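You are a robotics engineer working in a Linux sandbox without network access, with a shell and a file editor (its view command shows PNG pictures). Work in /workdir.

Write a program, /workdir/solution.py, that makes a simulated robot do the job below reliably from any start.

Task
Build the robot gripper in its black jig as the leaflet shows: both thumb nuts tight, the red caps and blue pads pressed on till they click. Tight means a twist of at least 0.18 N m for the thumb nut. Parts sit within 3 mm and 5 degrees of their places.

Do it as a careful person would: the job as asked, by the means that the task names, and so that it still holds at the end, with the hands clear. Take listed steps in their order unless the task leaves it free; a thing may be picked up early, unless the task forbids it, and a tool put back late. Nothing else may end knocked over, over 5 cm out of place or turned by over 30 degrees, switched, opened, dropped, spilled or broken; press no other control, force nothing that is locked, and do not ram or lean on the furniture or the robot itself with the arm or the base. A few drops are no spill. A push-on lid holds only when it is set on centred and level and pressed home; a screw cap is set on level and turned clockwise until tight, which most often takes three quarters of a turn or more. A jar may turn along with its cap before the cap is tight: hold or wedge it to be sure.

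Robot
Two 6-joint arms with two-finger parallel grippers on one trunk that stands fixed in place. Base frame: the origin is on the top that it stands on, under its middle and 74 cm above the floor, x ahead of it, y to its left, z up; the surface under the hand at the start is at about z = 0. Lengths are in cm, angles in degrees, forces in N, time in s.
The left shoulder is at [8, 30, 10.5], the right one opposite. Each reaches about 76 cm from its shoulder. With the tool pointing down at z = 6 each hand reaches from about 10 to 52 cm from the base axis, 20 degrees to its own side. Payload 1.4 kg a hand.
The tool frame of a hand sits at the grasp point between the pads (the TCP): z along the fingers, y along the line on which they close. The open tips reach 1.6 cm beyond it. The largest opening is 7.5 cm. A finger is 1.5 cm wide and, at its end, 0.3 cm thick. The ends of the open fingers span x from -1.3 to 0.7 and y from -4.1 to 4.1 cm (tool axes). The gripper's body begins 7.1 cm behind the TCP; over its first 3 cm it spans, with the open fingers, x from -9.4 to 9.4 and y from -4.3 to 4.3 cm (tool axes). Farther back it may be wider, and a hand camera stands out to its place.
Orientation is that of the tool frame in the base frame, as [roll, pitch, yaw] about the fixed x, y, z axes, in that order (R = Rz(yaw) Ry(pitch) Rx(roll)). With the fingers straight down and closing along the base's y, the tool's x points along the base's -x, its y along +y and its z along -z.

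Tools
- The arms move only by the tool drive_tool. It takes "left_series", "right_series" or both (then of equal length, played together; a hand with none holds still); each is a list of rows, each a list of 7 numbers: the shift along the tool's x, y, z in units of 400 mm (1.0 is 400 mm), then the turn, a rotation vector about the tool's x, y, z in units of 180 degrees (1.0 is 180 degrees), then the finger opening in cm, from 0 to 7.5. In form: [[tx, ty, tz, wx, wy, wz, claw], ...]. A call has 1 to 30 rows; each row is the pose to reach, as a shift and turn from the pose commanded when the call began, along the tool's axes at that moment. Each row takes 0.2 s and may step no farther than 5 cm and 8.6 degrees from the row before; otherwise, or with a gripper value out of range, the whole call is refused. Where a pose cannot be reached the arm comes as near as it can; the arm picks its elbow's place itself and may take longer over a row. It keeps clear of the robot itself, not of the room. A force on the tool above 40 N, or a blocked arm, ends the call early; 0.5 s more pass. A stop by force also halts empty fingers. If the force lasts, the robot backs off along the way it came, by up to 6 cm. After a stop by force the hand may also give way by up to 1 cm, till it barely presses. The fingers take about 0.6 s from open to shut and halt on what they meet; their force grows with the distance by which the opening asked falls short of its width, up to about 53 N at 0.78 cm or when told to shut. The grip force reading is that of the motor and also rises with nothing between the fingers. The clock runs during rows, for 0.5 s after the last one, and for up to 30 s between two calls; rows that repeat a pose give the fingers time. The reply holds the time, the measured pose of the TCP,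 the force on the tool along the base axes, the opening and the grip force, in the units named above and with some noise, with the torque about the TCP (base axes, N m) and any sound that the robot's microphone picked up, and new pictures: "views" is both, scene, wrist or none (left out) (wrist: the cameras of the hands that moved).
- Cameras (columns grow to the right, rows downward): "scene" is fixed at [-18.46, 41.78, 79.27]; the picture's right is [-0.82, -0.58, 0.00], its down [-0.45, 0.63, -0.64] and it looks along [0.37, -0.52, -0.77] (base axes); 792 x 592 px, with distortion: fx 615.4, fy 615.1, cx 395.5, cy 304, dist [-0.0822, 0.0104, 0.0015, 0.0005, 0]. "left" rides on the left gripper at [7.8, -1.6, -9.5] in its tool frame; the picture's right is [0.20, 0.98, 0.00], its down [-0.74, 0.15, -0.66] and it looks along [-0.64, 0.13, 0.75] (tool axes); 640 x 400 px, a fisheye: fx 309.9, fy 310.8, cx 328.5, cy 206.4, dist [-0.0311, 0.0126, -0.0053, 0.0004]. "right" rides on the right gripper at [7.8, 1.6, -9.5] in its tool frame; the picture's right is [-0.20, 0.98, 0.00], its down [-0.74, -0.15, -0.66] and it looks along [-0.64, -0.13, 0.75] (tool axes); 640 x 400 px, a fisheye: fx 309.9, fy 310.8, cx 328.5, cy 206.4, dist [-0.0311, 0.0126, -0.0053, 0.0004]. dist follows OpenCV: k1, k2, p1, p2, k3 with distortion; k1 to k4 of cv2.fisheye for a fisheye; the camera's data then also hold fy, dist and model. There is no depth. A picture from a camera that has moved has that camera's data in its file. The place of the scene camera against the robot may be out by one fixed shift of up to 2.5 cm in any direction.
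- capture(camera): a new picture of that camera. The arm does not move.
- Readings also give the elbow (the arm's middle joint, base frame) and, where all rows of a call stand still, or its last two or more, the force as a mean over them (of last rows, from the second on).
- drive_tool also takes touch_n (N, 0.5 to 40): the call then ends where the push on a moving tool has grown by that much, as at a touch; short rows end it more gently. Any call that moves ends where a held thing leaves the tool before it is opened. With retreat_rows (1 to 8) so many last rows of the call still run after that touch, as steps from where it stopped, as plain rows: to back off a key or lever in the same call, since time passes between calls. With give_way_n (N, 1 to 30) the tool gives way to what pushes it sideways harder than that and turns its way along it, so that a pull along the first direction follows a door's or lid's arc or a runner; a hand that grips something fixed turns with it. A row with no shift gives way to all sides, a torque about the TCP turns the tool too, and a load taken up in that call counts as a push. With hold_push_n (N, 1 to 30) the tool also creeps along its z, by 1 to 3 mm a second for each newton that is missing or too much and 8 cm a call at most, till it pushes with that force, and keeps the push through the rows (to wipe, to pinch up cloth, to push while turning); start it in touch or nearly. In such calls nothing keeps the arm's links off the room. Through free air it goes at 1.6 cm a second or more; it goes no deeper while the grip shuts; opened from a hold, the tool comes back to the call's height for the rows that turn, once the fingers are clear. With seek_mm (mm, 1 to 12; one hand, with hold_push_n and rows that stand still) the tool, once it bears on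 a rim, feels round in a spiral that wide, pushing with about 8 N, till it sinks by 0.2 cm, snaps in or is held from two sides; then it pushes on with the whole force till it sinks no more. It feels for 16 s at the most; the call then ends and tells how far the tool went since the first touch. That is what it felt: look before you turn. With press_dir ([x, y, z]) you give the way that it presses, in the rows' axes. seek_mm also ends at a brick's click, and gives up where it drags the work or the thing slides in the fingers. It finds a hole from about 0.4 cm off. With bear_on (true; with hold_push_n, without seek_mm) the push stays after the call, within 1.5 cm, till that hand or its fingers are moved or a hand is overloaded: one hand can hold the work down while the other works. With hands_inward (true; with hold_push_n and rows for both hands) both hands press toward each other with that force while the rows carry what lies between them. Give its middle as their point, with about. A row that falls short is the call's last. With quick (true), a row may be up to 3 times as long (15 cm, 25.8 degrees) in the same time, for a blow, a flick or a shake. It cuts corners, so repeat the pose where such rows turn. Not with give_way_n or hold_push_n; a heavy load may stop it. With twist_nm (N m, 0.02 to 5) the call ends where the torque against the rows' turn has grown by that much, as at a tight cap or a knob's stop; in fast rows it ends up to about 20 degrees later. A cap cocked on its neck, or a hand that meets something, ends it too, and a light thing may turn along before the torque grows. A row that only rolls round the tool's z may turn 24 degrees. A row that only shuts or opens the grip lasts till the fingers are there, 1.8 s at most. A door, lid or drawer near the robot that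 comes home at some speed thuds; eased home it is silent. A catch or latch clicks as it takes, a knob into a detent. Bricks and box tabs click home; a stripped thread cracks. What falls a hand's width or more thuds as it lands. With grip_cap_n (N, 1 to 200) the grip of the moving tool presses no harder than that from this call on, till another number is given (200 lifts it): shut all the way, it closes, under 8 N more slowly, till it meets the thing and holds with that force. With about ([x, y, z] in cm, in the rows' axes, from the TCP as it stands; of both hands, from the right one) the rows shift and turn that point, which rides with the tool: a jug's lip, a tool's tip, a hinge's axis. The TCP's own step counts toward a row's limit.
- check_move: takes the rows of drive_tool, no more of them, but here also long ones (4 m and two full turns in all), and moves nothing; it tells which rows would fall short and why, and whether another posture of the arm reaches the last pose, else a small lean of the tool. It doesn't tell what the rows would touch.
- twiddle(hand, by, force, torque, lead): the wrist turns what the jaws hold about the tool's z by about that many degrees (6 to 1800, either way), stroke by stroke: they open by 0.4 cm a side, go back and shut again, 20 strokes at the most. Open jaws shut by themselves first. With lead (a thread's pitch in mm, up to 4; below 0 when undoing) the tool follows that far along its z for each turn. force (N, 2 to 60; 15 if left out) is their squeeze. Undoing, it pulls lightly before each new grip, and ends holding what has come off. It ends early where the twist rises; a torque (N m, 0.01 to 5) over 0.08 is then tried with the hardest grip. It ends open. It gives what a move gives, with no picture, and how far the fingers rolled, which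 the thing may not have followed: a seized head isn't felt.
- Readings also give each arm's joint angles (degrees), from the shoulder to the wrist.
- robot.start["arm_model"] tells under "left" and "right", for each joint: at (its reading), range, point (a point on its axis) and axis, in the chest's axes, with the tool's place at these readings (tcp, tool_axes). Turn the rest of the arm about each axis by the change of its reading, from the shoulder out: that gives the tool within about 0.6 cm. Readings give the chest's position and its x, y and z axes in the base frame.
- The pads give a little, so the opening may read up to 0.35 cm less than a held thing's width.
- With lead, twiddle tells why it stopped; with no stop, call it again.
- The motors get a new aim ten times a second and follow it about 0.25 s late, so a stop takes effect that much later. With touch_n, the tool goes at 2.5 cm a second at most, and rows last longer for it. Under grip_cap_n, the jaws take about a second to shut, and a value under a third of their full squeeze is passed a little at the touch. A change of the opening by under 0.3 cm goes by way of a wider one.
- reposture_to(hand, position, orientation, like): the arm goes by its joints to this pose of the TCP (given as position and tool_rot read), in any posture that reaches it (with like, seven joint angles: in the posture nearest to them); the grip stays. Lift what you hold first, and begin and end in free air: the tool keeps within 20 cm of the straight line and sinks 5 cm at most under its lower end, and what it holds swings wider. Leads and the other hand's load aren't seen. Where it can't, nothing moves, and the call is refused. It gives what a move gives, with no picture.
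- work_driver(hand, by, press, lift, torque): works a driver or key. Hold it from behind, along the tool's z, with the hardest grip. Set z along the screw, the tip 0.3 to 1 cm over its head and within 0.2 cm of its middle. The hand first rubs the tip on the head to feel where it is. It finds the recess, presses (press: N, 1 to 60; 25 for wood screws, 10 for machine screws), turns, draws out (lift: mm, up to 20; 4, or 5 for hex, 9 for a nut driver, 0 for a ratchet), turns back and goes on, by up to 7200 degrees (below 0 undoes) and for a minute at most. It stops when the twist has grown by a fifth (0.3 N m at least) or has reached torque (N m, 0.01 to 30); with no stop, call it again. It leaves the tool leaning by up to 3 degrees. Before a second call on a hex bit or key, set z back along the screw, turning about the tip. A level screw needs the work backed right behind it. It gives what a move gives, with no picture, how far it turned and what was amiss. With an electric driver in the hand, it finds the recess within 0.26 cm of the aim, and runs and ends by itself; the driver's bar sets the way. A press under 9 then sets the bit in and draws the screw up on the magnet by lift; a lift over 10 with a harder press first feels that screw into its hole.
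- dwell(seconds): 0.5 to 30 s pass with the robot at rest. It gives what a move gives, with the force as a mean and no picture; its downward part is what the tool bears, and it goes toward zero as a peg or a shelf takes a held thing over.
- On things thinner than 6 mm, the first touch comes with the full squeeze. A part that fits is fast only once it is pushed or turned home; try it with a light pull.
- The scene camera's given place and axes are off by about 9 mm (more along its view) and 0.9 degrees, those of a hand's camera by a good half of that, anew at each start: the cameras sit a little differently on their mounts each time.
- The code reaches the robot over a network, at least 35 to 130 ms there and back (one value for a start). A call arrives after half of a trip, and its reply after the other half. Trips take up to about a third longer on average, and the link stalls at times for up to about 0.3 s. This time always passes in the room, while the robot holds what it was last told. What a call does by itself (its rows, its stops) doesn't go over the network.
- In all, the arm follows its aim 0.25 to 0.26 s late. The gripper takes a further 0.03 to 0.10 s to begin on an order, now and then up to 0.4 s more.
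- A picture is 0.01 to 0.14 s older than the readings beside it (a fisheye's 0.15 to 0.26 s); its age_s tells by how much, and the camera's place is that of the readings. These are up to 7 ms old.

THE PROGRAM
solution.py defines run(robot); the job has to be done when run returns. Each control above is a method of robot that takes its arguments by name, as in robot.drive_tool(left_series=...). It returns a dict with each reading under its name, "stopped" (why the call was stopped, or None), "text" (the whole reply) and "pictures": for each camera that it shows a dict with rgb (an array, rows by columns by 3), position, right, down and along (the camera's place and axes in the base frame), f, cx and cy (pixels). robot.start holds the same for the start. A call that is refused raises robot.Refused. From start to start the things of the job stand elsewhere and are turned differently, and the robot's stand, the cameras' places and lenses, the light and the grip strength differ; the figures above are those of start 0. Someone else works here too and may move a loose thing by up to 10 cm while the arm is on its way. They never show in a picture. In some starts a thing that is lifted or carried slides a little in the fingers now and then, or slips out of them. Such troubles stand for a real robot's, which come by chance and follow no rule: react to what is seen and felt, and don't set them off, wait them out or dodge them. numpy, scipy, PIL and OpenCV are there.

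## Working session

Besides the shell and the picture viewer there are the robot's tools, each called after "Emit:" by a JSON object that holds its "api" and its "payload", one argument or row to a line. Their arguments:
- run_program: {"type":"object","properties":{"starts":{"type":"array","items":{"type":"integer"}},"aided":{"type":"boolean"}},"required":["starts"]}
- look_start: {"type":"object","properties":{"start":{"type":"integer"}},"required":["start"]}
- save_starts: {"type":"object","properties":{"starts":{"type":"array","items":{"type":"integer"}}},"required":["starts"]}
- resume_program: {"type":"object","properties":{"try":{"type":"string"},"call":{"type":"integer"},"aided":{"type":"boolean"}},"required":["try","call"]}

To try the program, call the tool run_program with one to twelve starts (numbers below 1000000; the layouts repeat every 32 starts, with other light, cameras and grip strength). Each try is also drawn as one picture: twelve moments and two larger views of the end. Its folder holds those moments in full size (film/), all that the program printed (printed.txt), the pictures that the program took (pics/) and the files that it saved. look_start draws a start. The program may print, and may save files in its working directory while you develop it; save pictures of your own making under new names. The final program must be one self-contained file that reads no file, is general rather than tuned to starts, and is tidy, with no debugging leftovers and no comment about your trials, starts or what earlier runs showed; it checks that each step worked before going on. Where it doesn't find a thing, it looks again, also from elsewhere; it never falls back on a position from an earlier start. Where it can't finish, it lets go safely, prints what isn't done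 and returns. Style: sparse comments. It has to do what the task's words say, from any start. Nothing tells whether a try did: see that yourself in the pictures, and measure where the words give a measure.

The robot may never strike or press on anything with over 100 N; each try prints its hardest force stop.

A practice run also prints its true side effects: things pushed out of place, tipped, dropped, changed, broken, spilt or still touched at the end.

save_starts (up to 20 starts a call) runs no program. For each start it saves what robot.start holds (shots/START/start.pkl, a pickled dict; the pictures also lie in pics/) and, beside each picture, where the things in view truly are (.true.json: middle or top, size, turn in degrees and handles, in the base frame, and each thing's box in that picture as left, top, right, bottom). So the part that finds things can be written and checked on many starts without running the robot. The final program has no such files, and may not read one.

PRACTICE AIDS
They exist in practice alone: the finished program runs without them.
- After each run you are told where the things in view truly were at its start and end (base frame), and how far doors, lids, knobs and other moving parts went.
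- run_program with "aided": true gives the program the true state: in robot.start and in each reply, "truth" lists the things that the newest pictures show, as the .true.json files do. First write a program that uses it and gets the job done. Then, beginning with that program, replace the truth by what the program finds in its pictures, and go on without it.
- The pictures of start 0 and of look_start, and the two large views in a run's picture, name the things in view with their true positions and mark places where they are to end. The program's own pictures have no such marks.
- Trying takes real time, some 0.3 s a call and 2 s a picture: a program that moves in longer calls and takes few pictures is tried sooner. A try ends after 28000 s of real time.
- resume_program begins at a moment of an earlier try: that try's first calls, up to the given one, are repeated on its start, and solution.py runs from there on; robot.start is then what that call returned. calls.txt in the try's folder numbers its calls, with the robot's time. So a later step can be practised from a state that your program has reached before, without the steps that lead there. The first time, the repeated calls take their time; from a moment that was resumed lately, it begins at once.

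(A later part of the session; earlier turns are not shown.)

```bash
cd /workdir && cat src_bak12/d_models.py src_bak12/e_calib.py
```

```text
# ---------------------------------------------------------------- the kit

PALM_Y, KNUCKLE, POSTS = -5.66, (3.735, 1.69), ((0.0, 0.0), (3.105, -1.2))
HOLES, STUD, PEGS = ((1.6, 1.505), (4.705, 0.305)), (2.92, -1.385), ((1.553, -0.6), (0.0, 2.78))
PITCH, BLADE_Y = 3.6, 6.04


def both(points):
    return [(m * x, y) for x, y in points for m in (1, -1)]


def jig_shape():
    s = Shape(0.3).prism(rounded(-9.477, 9.477, -10.722, 10.722, 0.66), -0.83, 0, kind=DARK, crease=False)
    for m in (1, -1):
        s.mark(rounded(m * 3.734 - 0.851, m * 3.734 + 0.851, 2.52, 9.4, 0.31), 0, LINE)
        s.mark(stadium((m * 3.738, 1.682), (m * 6.846, 0.495), 0.947), 0, LINE)
        bar = (5.921, 0.35), (5.986, 0.6), (6.28, 0.6)
        s.hull([(m * x, PALM_Y + y, z) for y in (-2.55, 2.55) for x, z in bar], BRIGHT, False)
        for k in (1, -1):
            bar = (2.594, 0.35), (2.765, 0.6), (2.973, 0.6)
            s.hull([(m * x, PALM_Y + k * y, z) for x in (3.61, 5.865) for y, z in bar], BRIGHT, False)
            s.mark(arc((m * 8.322, k * 9.57), 0.458, n=12), 0.27, BRIGHT)
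    for peg in both(np.add(PEGS, KNUCKLE)):
        s.mark(arc(peg, 0.29, n=10), 0.605, BRIGHT)
    s.mark(np.array([(-1.2, -8.3), (-1.2, -9.043), (1.2, -9.043), (1.2, -8.3)]), 0, LINE, False)
    return s.done()


def palm_shape():
    outline = rounded(-5.785, 5.785, -2.487, 2.487, 0.49)
    s = Shape().prism(outline, 0, 1.39, drawn=False).mark(outline, 1.39)
    s.prism(rounded(-1.56, 1.56, -2.49, -1.755, 0), 1.39, 2.38)
    s.prism(rounded(-0.9, 0.9, -3.3, -2.49, 0), 0.1, 2.0, drawn=False)
    for hole in both(HOLES):
        s.mark(arc(hole, 0.497), 1.39)
    for stud in both([STUD]):
        s.post(stud, 0.61, 1.39, 2.43).post(stud, 0.296, 2.43, 4.0)
    return s.done()


def finger_shape(m):
    posts = np.multiply(POSTS, (m, 1))
    s = Shape().prism(stadium(*posts, 0.895), 0.03, 1.34).prism(rounded(-0.8, 0.8, 0, 4.28, 0), 0.03, 1.34)
    s.prism(rounded(-0.8, 0.8, 4.28, 7.6, 0), 0.03, 0.55).prism(rounded(-0.24, 0.24, 5.03, 7.05, 0), 0.55, 1.84)
    for post, peg in zip(posts, np.multiply(PEGS, (m, 1))):
        s.post(post, 0.393, 1.34, 3.27, 0.08).mark(arc(peg, 0.352), 1.34)
    return s.done()


def cover_shape():
    s = Shape().prism(rounded(-5.78, 5.78, -2.485, 2.485, 0.51), 0.05, 0.76, crease=False)
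    for hole, r in zip(both([*HOLES, STUD]), (0.46, 0.46, 0.46, 0.46, 0.365, 0.365)):
        s.mark(arc(hole, r), 0.76)
    return s.done()


def link_shape():
    s = Shape().prism(stadium((0, -3.115), (0, 3.115), 0.777), 0.08, 0.9, crease=False)
    return s.mark(arc((0, 3.112), 0.465), 0.9).mark(arc((0, -3.112), 0.465), 0.9).done()


def rack_shape():
    outline = rounded(-6.99, 6.99, -1.795, 1.795, 0.48)
    s = Shape().prism(outline, 0, 1.6, drawn=False).mark(outline, 1.6)
    for k in range(4):
        s.mark(arc(((k - 1.5) * PITCH, 0), 0.555), 1.6)
    return s.done()


def leaflet_shape(half=21.0):
    s = Shape(1.0).hull([(x, y, z) for x in (-half, half) for y, z in ((0, 0), (15, 26), (20, 0))], drawn=False)
    s.prism(rounded(-half, half, -1, 0, 0), 0, 0.8, drawn=False)
    face = turn(0, 60)
    s.mark(rounded(-half, half, 0, 30, 0), 0.05, plane=face)
    s.mark(rounded(10.78, 19.56, 1.54, 11.6, 0), 0.05, DARK, plane=face)
    for left in (-19.6, 18.8), (-9.5, 17.5), (0.5, 17.6), (10.6, 17.7), (-19.6, 4.3), (-9.5, 4.1), (0.5, 5.7):
        s.mark(np.add(left, [(0, 0), (5.9, -1.85), (9, 2.8), (3.1, 4.65)]), 0.05, DARK, plane=face)
    return s.done()


@lru_cache(None)
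def jaw_shape(opening):
    s = Shape()
    rings = ((0.6, -0.6), (0, 0.27), 1.31), ((0.6, -2.91), (0.07, 0.755), -1.35), ((0.63, -6.75), (0.35, 2.46), -5.5)
    for m in (1, -1):
        tip, neck, root = ([(x, m * (opening / 2 + y), z) for x in xs for y in ys] for xs, ys, z in rings)
        s.hull(tip + neck, DARK, False).hull(neck + root, DARK, False)
    half = max(4.4, opening / 2 + 3)
    return s.prism(rounded(-11, 0.9, -half, half, 0), -10, -5.3, drawn=False).done()


SHAPES = {
    "jig": jig_shape(), "palm": palm_shape(), "right finger": finger_shape(1), "left finger": finger_shape(-1),
    "cover": cover_shape(), "link": link_shape(), "rack": rack_shape(), "leaflet": leaflet_shape(),
    "pin": Shape().post((0, 0), 0.385, 0, 3.28, 0.08).mark(arc((0, 0), 0.32, n=14), 3.28).done(),
    "pad": Shape().prism(rounded(-0.752, 0.752, -1.502, 1.502, 0.19), 0.03, 1.92, crease=False)
                  .mark(rounded(-0.26, 0.26, -1.01, 1.01, 0), 0, plane=DOWN).done(),
    "cap": Shape().post((0, 0), 0.73, 0.03, 1.32, 0.1, crease=False).mark(arc((0, 0), 0.46), 0, plane=DOWN).done(),
    "nut": Shape().post((0, 0), 1.26, 0.56, 1.48, crease=False).post((0, 0), 0.7, 0, 0.56, drawn=False)
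                  .mark(arc((0, 0), 0.33), 1.48).mark(arc((0, 0), 0.33), 0, plane=DOWN)
                  .mark(arc((0, 0), 0.73), 0, plane=DOWN).done(),
}

# Other ways in which a dropped part comes to rest: its turns about z and then y, the height of its middle,
# and how far the hand must tip it back for it to come to rest nearer upright.
TUMBLES = {"upturned nut": (0, 180, 0.76, 80), "lying nut": (0, 90, 1.26, 75), "leaning nut": (0, 45, 1.02, 45),
           "upturned pad": (0, 180, 1.03, 70), "lying pad": (0, 90, 0.75, 70),
           "upturned cap": (0, 180, 0.7, 77), "lying cap": (0, 90, 0.75, 70),
           "lying left finger": (0, 90, 0.87, 60), "lying right finger": (180, 90, 0.87, 60),
           "lying palm": (-90, 90, 2.487, 65), "lying pin": (0, 90, 0.4, 88)}
PART = {**{kind: kind for kind in SHAPES}, **{kind: kind.split(" ", 1)[1] for kind in TUMBLES}}


def rest_pose(kind):
    if kind not in TUMBLES:
        return np.eye(4)
    yaw, angle, height, _ = TUMBLES[kind]
    return shift(z=height) @ turn(1, angle) @ turn(2, yaw) @ shift(z=-SHAPES[PART[kind]].centre[2])


def tipped(kind):
    """The kind that a tumbled part becomes when tipped back, and its pose in that one's frame as it is let go."""
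    result = kind.replace("upturned", "lying") if "upturned" in kind else PART[kind]
    pose, short = rest_pose(result) @ inv(rest_pose(kind)), min(TUMBLES[kind][1], 90) - TUMBLES[kind][3]
    pose = pose @ shift(*SHAPES[kind].centre) @ turn(1, short) @ shift(*-SHAPES[kind].centre)
    return result, shift(z=-apply(pose, SHAPES[kind].points)[:, 2].min()) @ pose


SHAPES.update({kind: SHAPES[PART[kind]].posed(rest_pose(kind)) for kind in TUMBLES})


# ---------------------------------------------------------------- calibration

JIG = shift(z=0.8)
MASSES = ((1, (0, 0, 13), 1.0), (2, (12, 0, 6), 0.9), (3, (2, 0, -5), 0.4), (5, (0, 0, -5), 1.05))
AXES = 2, 1, 1, 1, 0, 2


def twists(frames, axes, T):
    """How a turn of one degree about each of these axes moves T, in T's own frame."""
    a = np.array([f[:3, k] for f, k in zip(frames, axes)])
    arm = T[:3, 3] - np.array([f[:3, 3] for f in frames])
    return np.c_[rad(np.cross(a, arm)) @ T[:3, :3], a @ T[:3, :3]].T


def carried(A, B):
    """Turns a small move of frame A into the move of B, which rides on it (each in its own frame)."""
    return np.c_[np.r_[B[:3, :3].T @ A[:3, :3], np.zeros((3, 3))], twists([A] * 3, range(3), B)]


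class Calibration:
    """Finds where the robot stands in the jig's frame, and for each arm what its readings leave out.

    An arm has 6 joint offsets, 3 sags, 6 plays, 6 numbers for its camera's mount and 5 for its foot.
    """

    MEAN = np.r_[np.zeros(6), 0.0, 0.0, 0.5, -0.1, [-0.04] * 5, np.zeros(11)]
    SIGMA = np.r_[2.5, 2, 2, 4, 3, 3, 0.3, 0.3, 0.5, [0.05] * 6, 0.6, 0.6, 0.6, 1, 1, 1, 0.5, 0.5, 0.5, 0.7, 0.7]
    LOOSE = np.array([0.07, 0.05, 0.05, 0.1, 0.1, 0.1])

    def __init__(self):
        self.chains = Chain(1), Chain(-1)
        self.mean = np.r_[self.MEAN, self.MEAN, 0, 0, 0]
        self.prior = sure(*self.SIGMA, *self.SIGMA, 3, 3, 5)
        self.cov, self.sights = np.linalg.inv(self.prior), []
        self.adopt(self.mean.copy())

    def own(self, i):
        return self.x[26 * i:26 * i + 26]

    def adopt(self, x):
        self.x, self.stand = x, flat(*x[-3:])
        self.mounts = [camera_mount(1 - 2 * i) @ from_vec(self.own(i)[15:21]) for i in (0, 1)]
        bases = [shift(*chain.base[:2]) for chain in self.chains]
        self.feet = [self.stand @ b @ from_vec(np.r_[self.own(i)[21:], 0]) @ inv(b) for i, b in enumerate(bases)]

    def expect_jig(self, pose):
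        """Start from this place of the jig in the robot's base frame."""
        stand = inv(flat(*pose[:2, 3], yaw_of(pose)))
        self.mean[-3:] = *stand[:2, 3], yaw_of(stand)
        self.adopt(np.r_[self.x[:-3], self.mean[-3:]])

    def terms(self, i, q, lash):
        frames = self.chains[i].frames(q)
        sag = np.zeros((6, 3))
        for link, centre, mass in MASSES:
            for j in range(1, min(link, 3) + 1):
                lever = (apply(frames[link], centre) - frames[j][:3, 3]) @ frames[0][:3, 0]
                sag[j, j - 1] += 0.0981 * mass * lever
        return np.c_[np.eye(6), sag, np.diag(lash)]

    def error(self, i, q, lash):
        return self.terms(i, q, lash) @ self.own(i)[:15]

    def tool(self, i, q, lash):
        return self.feet[i] @ self.chains[i].fk(q + self.error(i, q, lash))

    def joints_for(self, i, tool, lash=np.zeros(6)):
        """The joint readings at which the tool truly has this pose."""
        true = self.chains[i].ik(inv(self.feet[i]) @ tool)
        return None if true is None else true - self.error(i, true - self.own(i)[:6], lash)

    def jacobians(self, i, q, terms, seen):
        """Where a thing seen from the camera lies, and how joints and parameters move it."""
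        frames = self.feet[i] @ self.chains[i].frames(q + terms @ self.own(i)[:15])
        camera = frames[-1] @ self.mounts[i]
        place = camera @ seen
        by_joint = twists(frames[:6], AXES, place)
        by_foot = carried(self.feet[i] @ shift(*self.chains[i].base[:2]), place)[:, :5]
        J = np.zeros((6, len(self.x)))
        J[:, 26 * i:26 * i + 26] = np.c_[by_joint @ terms, carried(camera, place), by_foot]
        J[:, -3:] = carried(shift(*self.stand[:3, 3]), place)[:, [0, 1, 5]]
        return place, (by_joint * self.LOOSE ** 2) @ by_joint.T, J

    def doubt(self, i, q, lash, seen):
        """Covariance of a thing's place in the camera's frame, as the arm's model gives it."""
        _, loose, J = self.jacobians(i, q, self.terms(i, q, lash), seen)
        return J @ self.cov @ J.T + loose + 1e-4 * np.eye(6)

    def learn(self, what, i, q, lash, fit):
        """`what` was seen: the jig, the hand's own jaws, or a thing lying on the table."""
        cov = np.linalg.inv(fit.info + 1e-3 * np.eye(6)) + np.diag([4e-4] * 3 + [4e-3] * 3)
        self.sights.append((what, i, q, self.terms(i, q, lash), fit.pose, cov))
        for _ in range(2 if len(self.sights) < 8 else 1):
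            H = self.improve()
        if len(self.sights) >= 36:
            self.prior, self.mean, self.sights = H, self.x.copy(), []

    def improve(self):
        H, g = self.prior.copy(), self.prior @ (self.mean - self.x)
        for what, i, q, terms, seen, cov in self.sights:
            place, loose, J = self.jacobians(i, q, terms, seen)
            rows = slice(0, 6)
            if what == "jaws":
                J *= np.isin(np.arange(len(self.x)) - 26 * i, range(15, 21))
                gap = to_vec(inv(self.mounts[i] @ seen))
            elif what == "jig":
                cov, gap = cov + loose, to_vec(inv(place) @ JIG)
            else:
                rows = slice(2, 5)
                cov, gap = 2 * cov + loose, to_vec(inv(place) @ flat(*place[:2, 3], yaw_of(place)))
            J, gap, cov = J[rows], gap[rows], cov[rows, rows]
            W = np.linalg.inv(cov) / (1 + gap @ np.linalg.solve(cov + J @ self.cov @ J.T, gap) / 25)
            H += J.T @ W @ J
            g += J.T @ W @ gap
        self.cov = np.linalg.inv(H)
        self.adopt(self.x + self.cov @ g)
        return H
```

```bash
cd /workdir && cat src_bak12/f_arms.py
```

```text
# ---------------------------------------------------------------- the bench and the arms

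TIP = 1.45     # how far the fingertips reach beyond the TCP
ALOFT = 6.6    # whatever travels stays this high over the table
OPEN = 7.5
SHORT = "out of reach"    # how a reply tells of a row that fell short

# Balls round the arm: link, centre and radius. The first seven lie next to its foot.
LINK_BALLS = np.array([
    (0, 0, 0, -6, 4.2), (0, 1.5, 0, 0, 4.8), *((1, 0, 0, z, 3.8) for z in (6, 11, 16)), (1, 0, 0, 21, 4.8),
    (1, 0, 0, 26.4, 5.3), (2, 4, 0, 5, 5), *((2, x, 0, 6, 3.5) for x in (10, 15, 20)), (2, 24.5, 0, 6, 4.3),
    (3, 4, 0, -6, 4), (4, 0, 0, 0, 4), (6, -4.4, 0, -12, 3.8), (6, 8.5, -1.6, -10.3, 2.3), (6, 3, 0, -12.5, 2.5),
    *((6, x, y, -7.6, 2.2) for x in (-9, -6, -3, -0.8) for y in (-2.4, 2.4))])
JAW_BALLS = np.array([*((x, 1.3, -5.8, 1.5) for x in (-9.3, -6.5, -3.5, -0.6)), (-4.3, 0.8, -4, 1.1),
                      (-2.2, 0.5, -2.2, 1.0), (-0.4, 0.7, -3, 1.2), (-0.4, 0.2, -0.6, 0.9), (0, 0.1, 0.8, 0.65)])
POLE_BALLS = np.array([(0, 0, 2, 5.3), (0, 0, 7, 4.3), *((-z / 3, 0, 7 + z, 3) for z in range(4, 60, 4))])
FEET = Shape(0.6).prism(rounded(2.4, 9.6, 20, 40, 0), -9, 0.6).prism(rounded(2.4, 9.6, -40, -20, 0), -9, 0.6).done()


class Trouble(Exception):
    """A step did not work out; it may be tried again."""


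class Lost(Trouble):
    """A part was looked for everywhere, in vain."""


class Thing:
    perched = False     # whether it lies on other things rather than flat on the table
    racked = False      # whether it is a pin in the rack

    def __init__(self, kind, pose, quality=0.0, shape=None):
        self.kind, self.shape, self.pose, self.quality = kind, shape or SHAPES[kind], pose, quality

    @property
    def centre(self):
        return apply(self.pose, self.shape.centre)

    @property
    def points(self):
        return apply(self.pose, self.shape.points)

    def distance(self, points):
        return self.shape.distance(apply(inv(self.pose), points))


class Bench:
    """What stands where, in the jig's frame with z = 0 on the table."""

    FREE = np.array([(-52, -32), (52, 37)])     # where parts are looked for
    BOUNDS = (Shape().prism(rounded(55, 99, -99, 99, 0), -9, 99, drawn=False)
              .prism(rounded(-199, 99, 39, 99, 0), -9, 99, drawn=False)
              .prism(rounded(-199, -50.3, 13.7, 99, 0), -9, 8.2, drawn=False)
              .prism(rounded(-199, -51.3, 16.5, 99, 0), -9, 12, drawn=False).done())

    def __init__(self):
        self.loose, self.built, self.last_seen = [], [], np.zeros(3)
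        self.emptied, self.failed = [], []      # slots of the rack; poses of the hand that came to nothing
        self.dropped, self.upset = False, set()     # whether a part has just fallen; parts that may lie any way up
        self.jig = Thing("jig", JIG)
        self.leaflet = Thing("leaflet", flat(-1, 17.5), shape=leaflet_shape(29.0))    # kept wide until it has been seen

    def fill_rack(self, rack):
        """Takes a pin to stand in each slot that is not known to be empty."""
        slots = [rack.pose @ shift((k - 1.5) * PITCH, 0, 0.4) for k in range(4)]
        pins = [Thing("pin", s, 1.0) for s in slots if all(norm(s[:3, 3] - e) > 0.8 for e in self.emptied)]
        for pin in pins:
            pin.racked = True
        self.loose[:] = [t for t in self.loose if not t.racked] + pins

    def expects(self, kind):
        return PART[kind] in self.upset or kind not in TUMBLES and kind != "pin"

    def kinds_of(self, part):
        return [kind for kind in PART if PART[kind] == part and self.expects(kind)]

    def distance(self, points):
        return np.minimum(self.BOUNDS.distance(points), self.leaflet.distance(points))

    def screens(self, point):
        """What may hide a part that lies by the jig."""
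        return [t for t in (self.jig, *self.built) if t.distance([point])[0] < 4]

    def near(self, point, reach, but=()):
        return [t for t in self.loose + self.built if t not in but and norm(t.centre - point) < reach + t.shape.radius]


def gap_to(others, shape, pose):
    """How far a shape at this pose stays from the other things."""
    gaps = [9.0]
    for thing in others:
        between = inv(thing.pose) @ pose
        gaps += [thing.shape.distance(apply(between, shape.p)).min(),
                 shape.distance(apply(inv(between), thing.shape.p)).min()]
    return min(gaps)


def fine_steps(way):
    return np.vstack([way[0], *(np.linspace(a, b, int(abs(b - a).max() / 3) + 2)[1:] for a, b in zip(way, way[1:]))])


class Arm:
    """Moves one arm by true poses in the jig's frame."""

    def __init__(self, robot, index, cal, bench):
        self.robot, self.index, self.cal, self.bench = robot, index, cal, bench
        self.name, self.chain = ("left", "right")[index], cal.chains[index]
        self.lens = Lens(robot.start["pictures"][self.name])
        self.other = self.held = None   # `held` is a Thing posed in the tool's frame
        self.opening, self.trim, self.lash, self.heard = OPEN, np.eye(4), np.zeros(6), ""
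        self.bare = np.zeros(2)         # the table's colour in this hand's camera
        self.q = self.rest = self.chain.ik(read_pose(robot.start, self.name))
        self.note(robot.start)

    def note(self, reply):
        self.reply, self.reading = reply, read_pose(reply, self.name)
        self.width = reply[self.name + "_grip_width"]
        q = self.chain.ik(self.reading)
        self.lash, self.q = np.clip(self.lash + (q - self.q) / 0.15, -1, 1), q

    @property
    def tool(self):
        return self.trim @ self.cal.tool(self.index, self.q, self.lash)

    @property
    def mount(self):
        return self.cal.mounts[self.index]

    @property
    def foot(self):
        return apply(self.cal.feet[self.index], self.chain.base)

    @property
    def resting(self):
        return abs(self.q - self.rest).max() < 8

    def solve(self, tool, slack=2.5):
        q = self.cal.joints_for(self.index, inv(self.trim) @ tool, self.lash)
        return q if self.chain.slack(q) >= slack else None

    # -- keeping clear

    def balls(self, q, opening, held=None):
        frames = self.cal.feet[self.index] @ self.chain.frames(q + self.cal.own(self.index)[:6])
        f = frames[LINK_BALLS[:, 0].astype(int)]
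        centres = LINK_BALLS[:, 1:4] * (1, 1 - 2 * self.index, 1)
        links = np.c_[np.einsum("nij,nj->ni", f[:, :3, :3], centres) + f[:, :3, 3], LINK_BALLS[:, 4]]
        jaw = JAW_BALLS + (0, opening / 2, 0, 0)
        hand = [jaw, jaw * (1, -1, 1, 1)]
        if held:
            points = apply(held.pose, held.shape.points[::max(1, len(held.shape.points) // 24)])
            points[:, 2] += 0.25 * abs(points[:, 0])    # it may swing in the jaws
            hand.append(np.c_[points, np.full(len(points), 0.1)])
        hand = np.vstack(hand)
        return np.vstack([links, np.c_[apply(frames[-1], hand[:, :3]), hand[:, 3]]])

    def surroundings(self, other_q=None):
        pole = np.c_[apply(self.cal.stand, POLE_BALLS[:, :3]), POLE_BALLS[:, 3]]
        other = self.other.balls(self.other.q if other_q is None else other_q, self.other.width)
        other[4:7, 3] += 1, 2.5, 3    # the controller gives the elbow a wide berth
        return np.vstack([pole, other])

    def room(self, q, opening, held, around):
        """The arm's least distance from the room and the robot, and the height of its hand."""
        balls = self.balls(q, opening, held)
        own, hand, moving = balls[:7], balls[13:], balls[2:]
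        gaps = [(self.bench.distance(moving[:, :3]) - moving[:, 3]).min(),
                (FEET.distance(apply(inv(self.cal.stand), hand[:, :3]) - (0, 0, 4.2)) - hand[:, 3]).min()]
        gaps += [(cdist(a[:, :3], b[:, :3]) - a[:, 3:] - b[:, 3]).min() for a, b in ((moving, around), (hand, own))]
        wrist_ahead_of_foot = (hand[0, :2] - own[0, :2]) @ (own[1, :2] - own[0, :2]) / 1.5 - 4
        return min(*gaps, wrist_ahead_of_foot), (hand[:, 2] - hand[:, 3]).min()

    def sees(self, q, points):
        """How clearly, from 0 to 1, the hand's camera would show points of the table from these joints."""
        tool = self.cal.tool(self.index, q, self.lash)
        camera = tool @ self.mount
        eye, seen = camera[:3, 3], apply(inv(camera), points)
        ranges = norm(seen, axis=1)
        i = np.flatnonzero(self.lens.shows(self.lens.project(seen), 8) & (ranges < 44) & (eye[2] > 0.4 * ranges))
        blockers = [(jaw_shape(round(self.width, 1)), tool, 0.3), (FEET, self.cal.stand, 0.3)]
        blockers += [(t.shape, t.pose, 0.5) for t in (self.bench.leaflet, self.bench.jig, *self.bench.built)]
        blockers += [(self.held.shape, tool @ self.held.pose, 0.3)] if self.held else []
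        for shape, pose, margin in blockers:
            i = i[~shape.hides(apply(inv(pose), eye), apply(inv(pose), points[i]), margin)]
        balls = np.vstack([self.surroundings(), self.balls(q, OPEN)[:7]])
        rays, centres = (points[i] - eye) / ranges[i, None], balls[:, :3] - eye
        ahead = rays @ centres.T
        along = np.clip(ahead, 0, ranges[i, None])
        i = i[((centres ** 2).sum(1) - 2 * along * ahead + along ** 2 > balls[:, 3] ** 2).all(1)]
        return np.isin(np.arange(len(points)), i) * np.clip(45 * eye[2] / ranges ** 2 - 0.2, 0.1, 0.93)

    def aloft(self, tool, low, opening, around):
        """Joints that put the hand at travelling height over this pose, leaning it if need be; else `low` itself."""
        out, margin = tool[:3, 3] - self.foot, min(self.room(low, opening, self.held, around)[0] - 0.1, 1.2)
        across = np.array([out[1], -out[0], 0]) / np.hypot(*out[:2])
        for lean in (0, 6, 12, 18, 25, 33):
            T = shift(*tool[:3, 3]) @ from_vec(np.r_[0, 0, 0, lean * across]) @ shift(*-tool[:3, 3]) @ tool
            q = self.solve(T)
            if q is not None:
                q = self.solve(shift(z=max(0, ALOFT + 0.6 - self.room(q, opening, self.held, around)[1])) @ T)
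            if q is not None and self.room(q, opening, self.held, around)[0] >= margin:
                return q
        return low

    def ease(self, q, opening, around):
        """Small steps of the joints that take the arm away from whatever it is close to."""
        def comfort(q):
            room, height = self.room(q, opening, self.held, around)
            return min(room, 2.5) + min(height, ALOFT) - 9 * (self.chain.slack(q) < 2)
        way = [q]
        while len(way) < 9 and comfort(way[-1]) < 2.2 + ALOFT:
            q = max(way[-1] + 2.5 * np.vstack([np.eye(6), -np.eye(6)]), key=comfort)
            if comfort(q) < comfort(way[-1]) + 0.05:
                break
            way.append(q)
        return way

    def route(self, start, end, opening):
        """Joint waypoints from start to end that keep the arm clear and aloft."""
        around, rng = self.surroundings(), np.random.default_rng(0)
        (*leave, start), (*arrive, end) = (self.ease(q, opening, around) for q in (start, end))
        ends = np.array([self.room(q, opening, self.held, around) for q in (start, end)])
        least = np.minimum(ends.min(0) - 0.2, (2.0, ALOFT))

        def clear(a, b):
            steps = rng.permutation(np.linspace(0, 1, int(abs(b - a) @ (1, 1, 1, 0.6, 0.5, 0.3) / 4) + 3)[1:])
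            return all((self.room(a + t * (b - a), opening, self.held, around) >= least).all() for t in steps)

        if clear(start, end):
            return [*leave, start, end, *arrive[::-1]]
        trees = [[start]], [[end]]    # clear ways that lead out from either end
        for attempt in range(400):
            scatter = rng.normal(size=6) * (3, 6, 6, 6, 2, 4) * min(1 + attempt / 30, 5)
            scatter[1] -= min(4 + attempt / 3, 30)
            via = start + rng.uniform(0, 1, 6) * (end - start) + scatter
            via, reached = np.clip(via, self.chain.low + (3, 3, 30, 3, 3, 3), self.chain.high - 3), []
            for tree in trees if clear(via, via) else ():
                nearest = sorted(tree[1:], key=lambda way: norm(way[-1] - via) + 10 * len(way))[:2]
                reached.append(next((way + [via] for way in tree[:1] + nearest if clear(way[-1], via)), None))
                tree += filter(None, reached[-1:])
            if reached and all(reached):
                return [*leave, *reached[0], *reached[1][-2::-1], *arrive[::-1]]
        raise Trouble("no clear way for the %s arm" % self.name)

    # -- moving

    def drive(self, poses, opening=None, look=False, **how):
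        """Plays poses, given as the readings would have them; returns why it stopped early, if it did."""
        self.opening = self.opening if opening is None else float(np.clip(opening, 0, OPEN))
        poses, origin = list(poses) + [poses[-1]] * 2 * look, self.reading
        while poses:
            part, poses = poses[:30], poses[30:]
            rows = [[*map(float, to_vec(inv(origin) @ T) / (40, 40, 40, 180, 180, 180)), self.opening] for T in part]
            views = "wrist" if look and not poses else "none"
            try:
                reply = self.robot.drive_tool(**{self.name + "_series": rows}, views=views, **how)
            except self.robot.Refused as refusal:
                raise Trouble(str(refusal))
            self.note(reply)
            self.other.note(reply)
            self.heard += "".join(line for line in reply["text"].splitlines() if line.startswith("heard"))
            origin, stop = part[-1], reply["stopped"] or SHORT * (SHORT in reply["text"])
            if stop: print("\n   [stop %s]" % stop[:110], end="")  #DBG
            if self.held and self.width < self.held.width - 0.45:
                row = np.argmin([norm(to_vec(inv(T) @ self.reading)) for T in part])
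                earlier = self.cal.tool(self.index, self.chain.ik(part[max(row - 4, 0)]), self.lash)
                kind, self.held = PART[self.held.kind], None
                self.bench.last_seen, self.bench.dropped = earlier[:3, 3] * (1, 1, 0), True
                self.bench.upset.add(kind)
                print("\n   [LOST", self.bench.last_seen, self.tool[2, 3], self.width, self.heard, end="]")  #DBG
                raise Trouble("the %s slipped out of the hand" % kind)
            if stop:
                return stop
        return None

    def play(self, way, speed=4.0, **how):
        """Goes through joint waypoints at `speed` cm a row, easing in and out."""
        dense = fine_steps([self.q, *way])
        poses = [self.chain.fk(q) for q in dense]
        steps = np.array([to_vec(inv(a) @ b) for a, b in zip(poses, poses[1:])])
        spans = np.maximum(norm(steps[:, :3], axis=1) / speed, norm(steps[:, 3:], axis=1) / 7.2)
        clock = np.r_[0, np.cumsum(spans + 1e-9)]
        rows = int(np.ceil(clock[-1])) + (clock[-1] > 1.5)
        pace = np.ones(rows)
        pace[[0, -1]] = 0.5 if rows > 2 else 1
        ticks = np.cumsum(pace) / pace.sum() * clock[-1]
        path = np.array([np.interp(ticks, clock, column) for column in np.transpose(dense)]).T
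        stop = self.drive([self.chain.fk(q) for q in path], **how)
        for q in [] if stop else dense:
            self.lash = np.where(abs(path[-1] - q) > 0.8, np.sign(path[-1] - q), self.lash)
        return stop

    def line(self, start, end):
        step = to_vec(inv(start) @ end)
        way = [self.solve(start @ from_vec(t * step), 0.5) for t in np.linspace(0, 1, int(norm(step[:3])) + 2)[1:]]
        if any(q is None for q in way):
            raise Trouble("out of the %s arm's reach" % self.name)
        return way

    def move(self, tool, speed=1.5, **how):
        return self.play(self.line(self.tool, tool), speed, **how)

    def settle(self, tool, within=0.05, tries=6):
        """Nudges the soft arm until it stands at this pose; height matters least."""
        for _ in range(tries):
            now = self.tool
            off, askew = now[:3, 3] - tool[:3, 3], norm(to_vec(inv(tool) @ now)[3:])
            if norm(off[:2]) < within and abs(off[2]) < 0.15 and askew < 10 * within:
                return True
            self.move(tool)
        return False

    def creep(self, tool, heights=(1.0, 0.7, 0.45, 0.25, 0.1)):
        """Comes down to just over this pose in steps, so that the joints' friction keeps to one side."""
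        for attempt in range(3):
            for height in heights:
                off = self.tool[:2, 3] - tool[:2, 3]
                self.move(shift(*off * (norm(off) < 0.04), height) @ tool)
            print(" creep", self.tool[:3, 3] - tool[:3, 3], end="")  #DBG
            if norm(self.tool[:2, 3] - tool[:2, 3]) < 0.07 + 0.02 * attempt:
                return

    def press(self, force, rows=5, wiggle=0.0, aside=(0, 0)):
        """Sinks straight down until it bears on something with this force, circling if asked to."""
        t = np.linspace(0, 1, rows)
        circling = wiggle * np.interp(t, (0, 0.1, 0.8, 0.95), (0, 0.6, 1, 0)) * heading(3 * 360 * t)
        return self.drive([shift(*xy + aside) @ self.reading for xy in circling.T], hold_push_n=force,
                          press_dir=[*map(float, -self.tool[2, :3])])

    def rise(self, height, **how):
        return self.drive([shift(z=z) @ self.reading for z in np.linspace(0, height, int(abs(height)) + 2)[1:]], **how)

    def grip(self, opening, **how):
        return self.drive([self.reading] * 2, opening, **how)

    def retrace(self, way, opening):
        """Goes back along the way on which it was stopped, to where it has room again."""
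        steps, around = fine_steps(way), self.surroundings()
        steps = steps[np.argmin(norm(steps - self.q, axis=1))::-1][1:]
        roomy = [k for k, q in enumerate(steps) if k and self.room(q, opening, self.held, around)[0] > 2]
        if len(steps):
            self.play(steps[:min(roomy, default=len(steps)) + 1], 2.0)

    def travel(self, tool, opening=None, look=False):
        """Rises, goes round whatever is in the way and comes down to this pose."""
        self.trim = np.eye(4)
        width = self.width if self.held or opening is None else max(self.width, opening)
        around, last = self.surroundings(), self.solve(tool, 0.5)
        if last is None:
            raise Trouble("out of the %s arm's reach" % self.name)
        up, over = (self.aloft(T, q, width, around) for T, q in ((self.tool, self.q), (tool, last)))
        way = [self.q, *self.route(up, over, width), last]
        stop = self.play(way[1:], opening=opening, look=look)
        if stop == SHORT:
            self.retrace(way, width)
        if stop:
            raise Trouble(stop)
```

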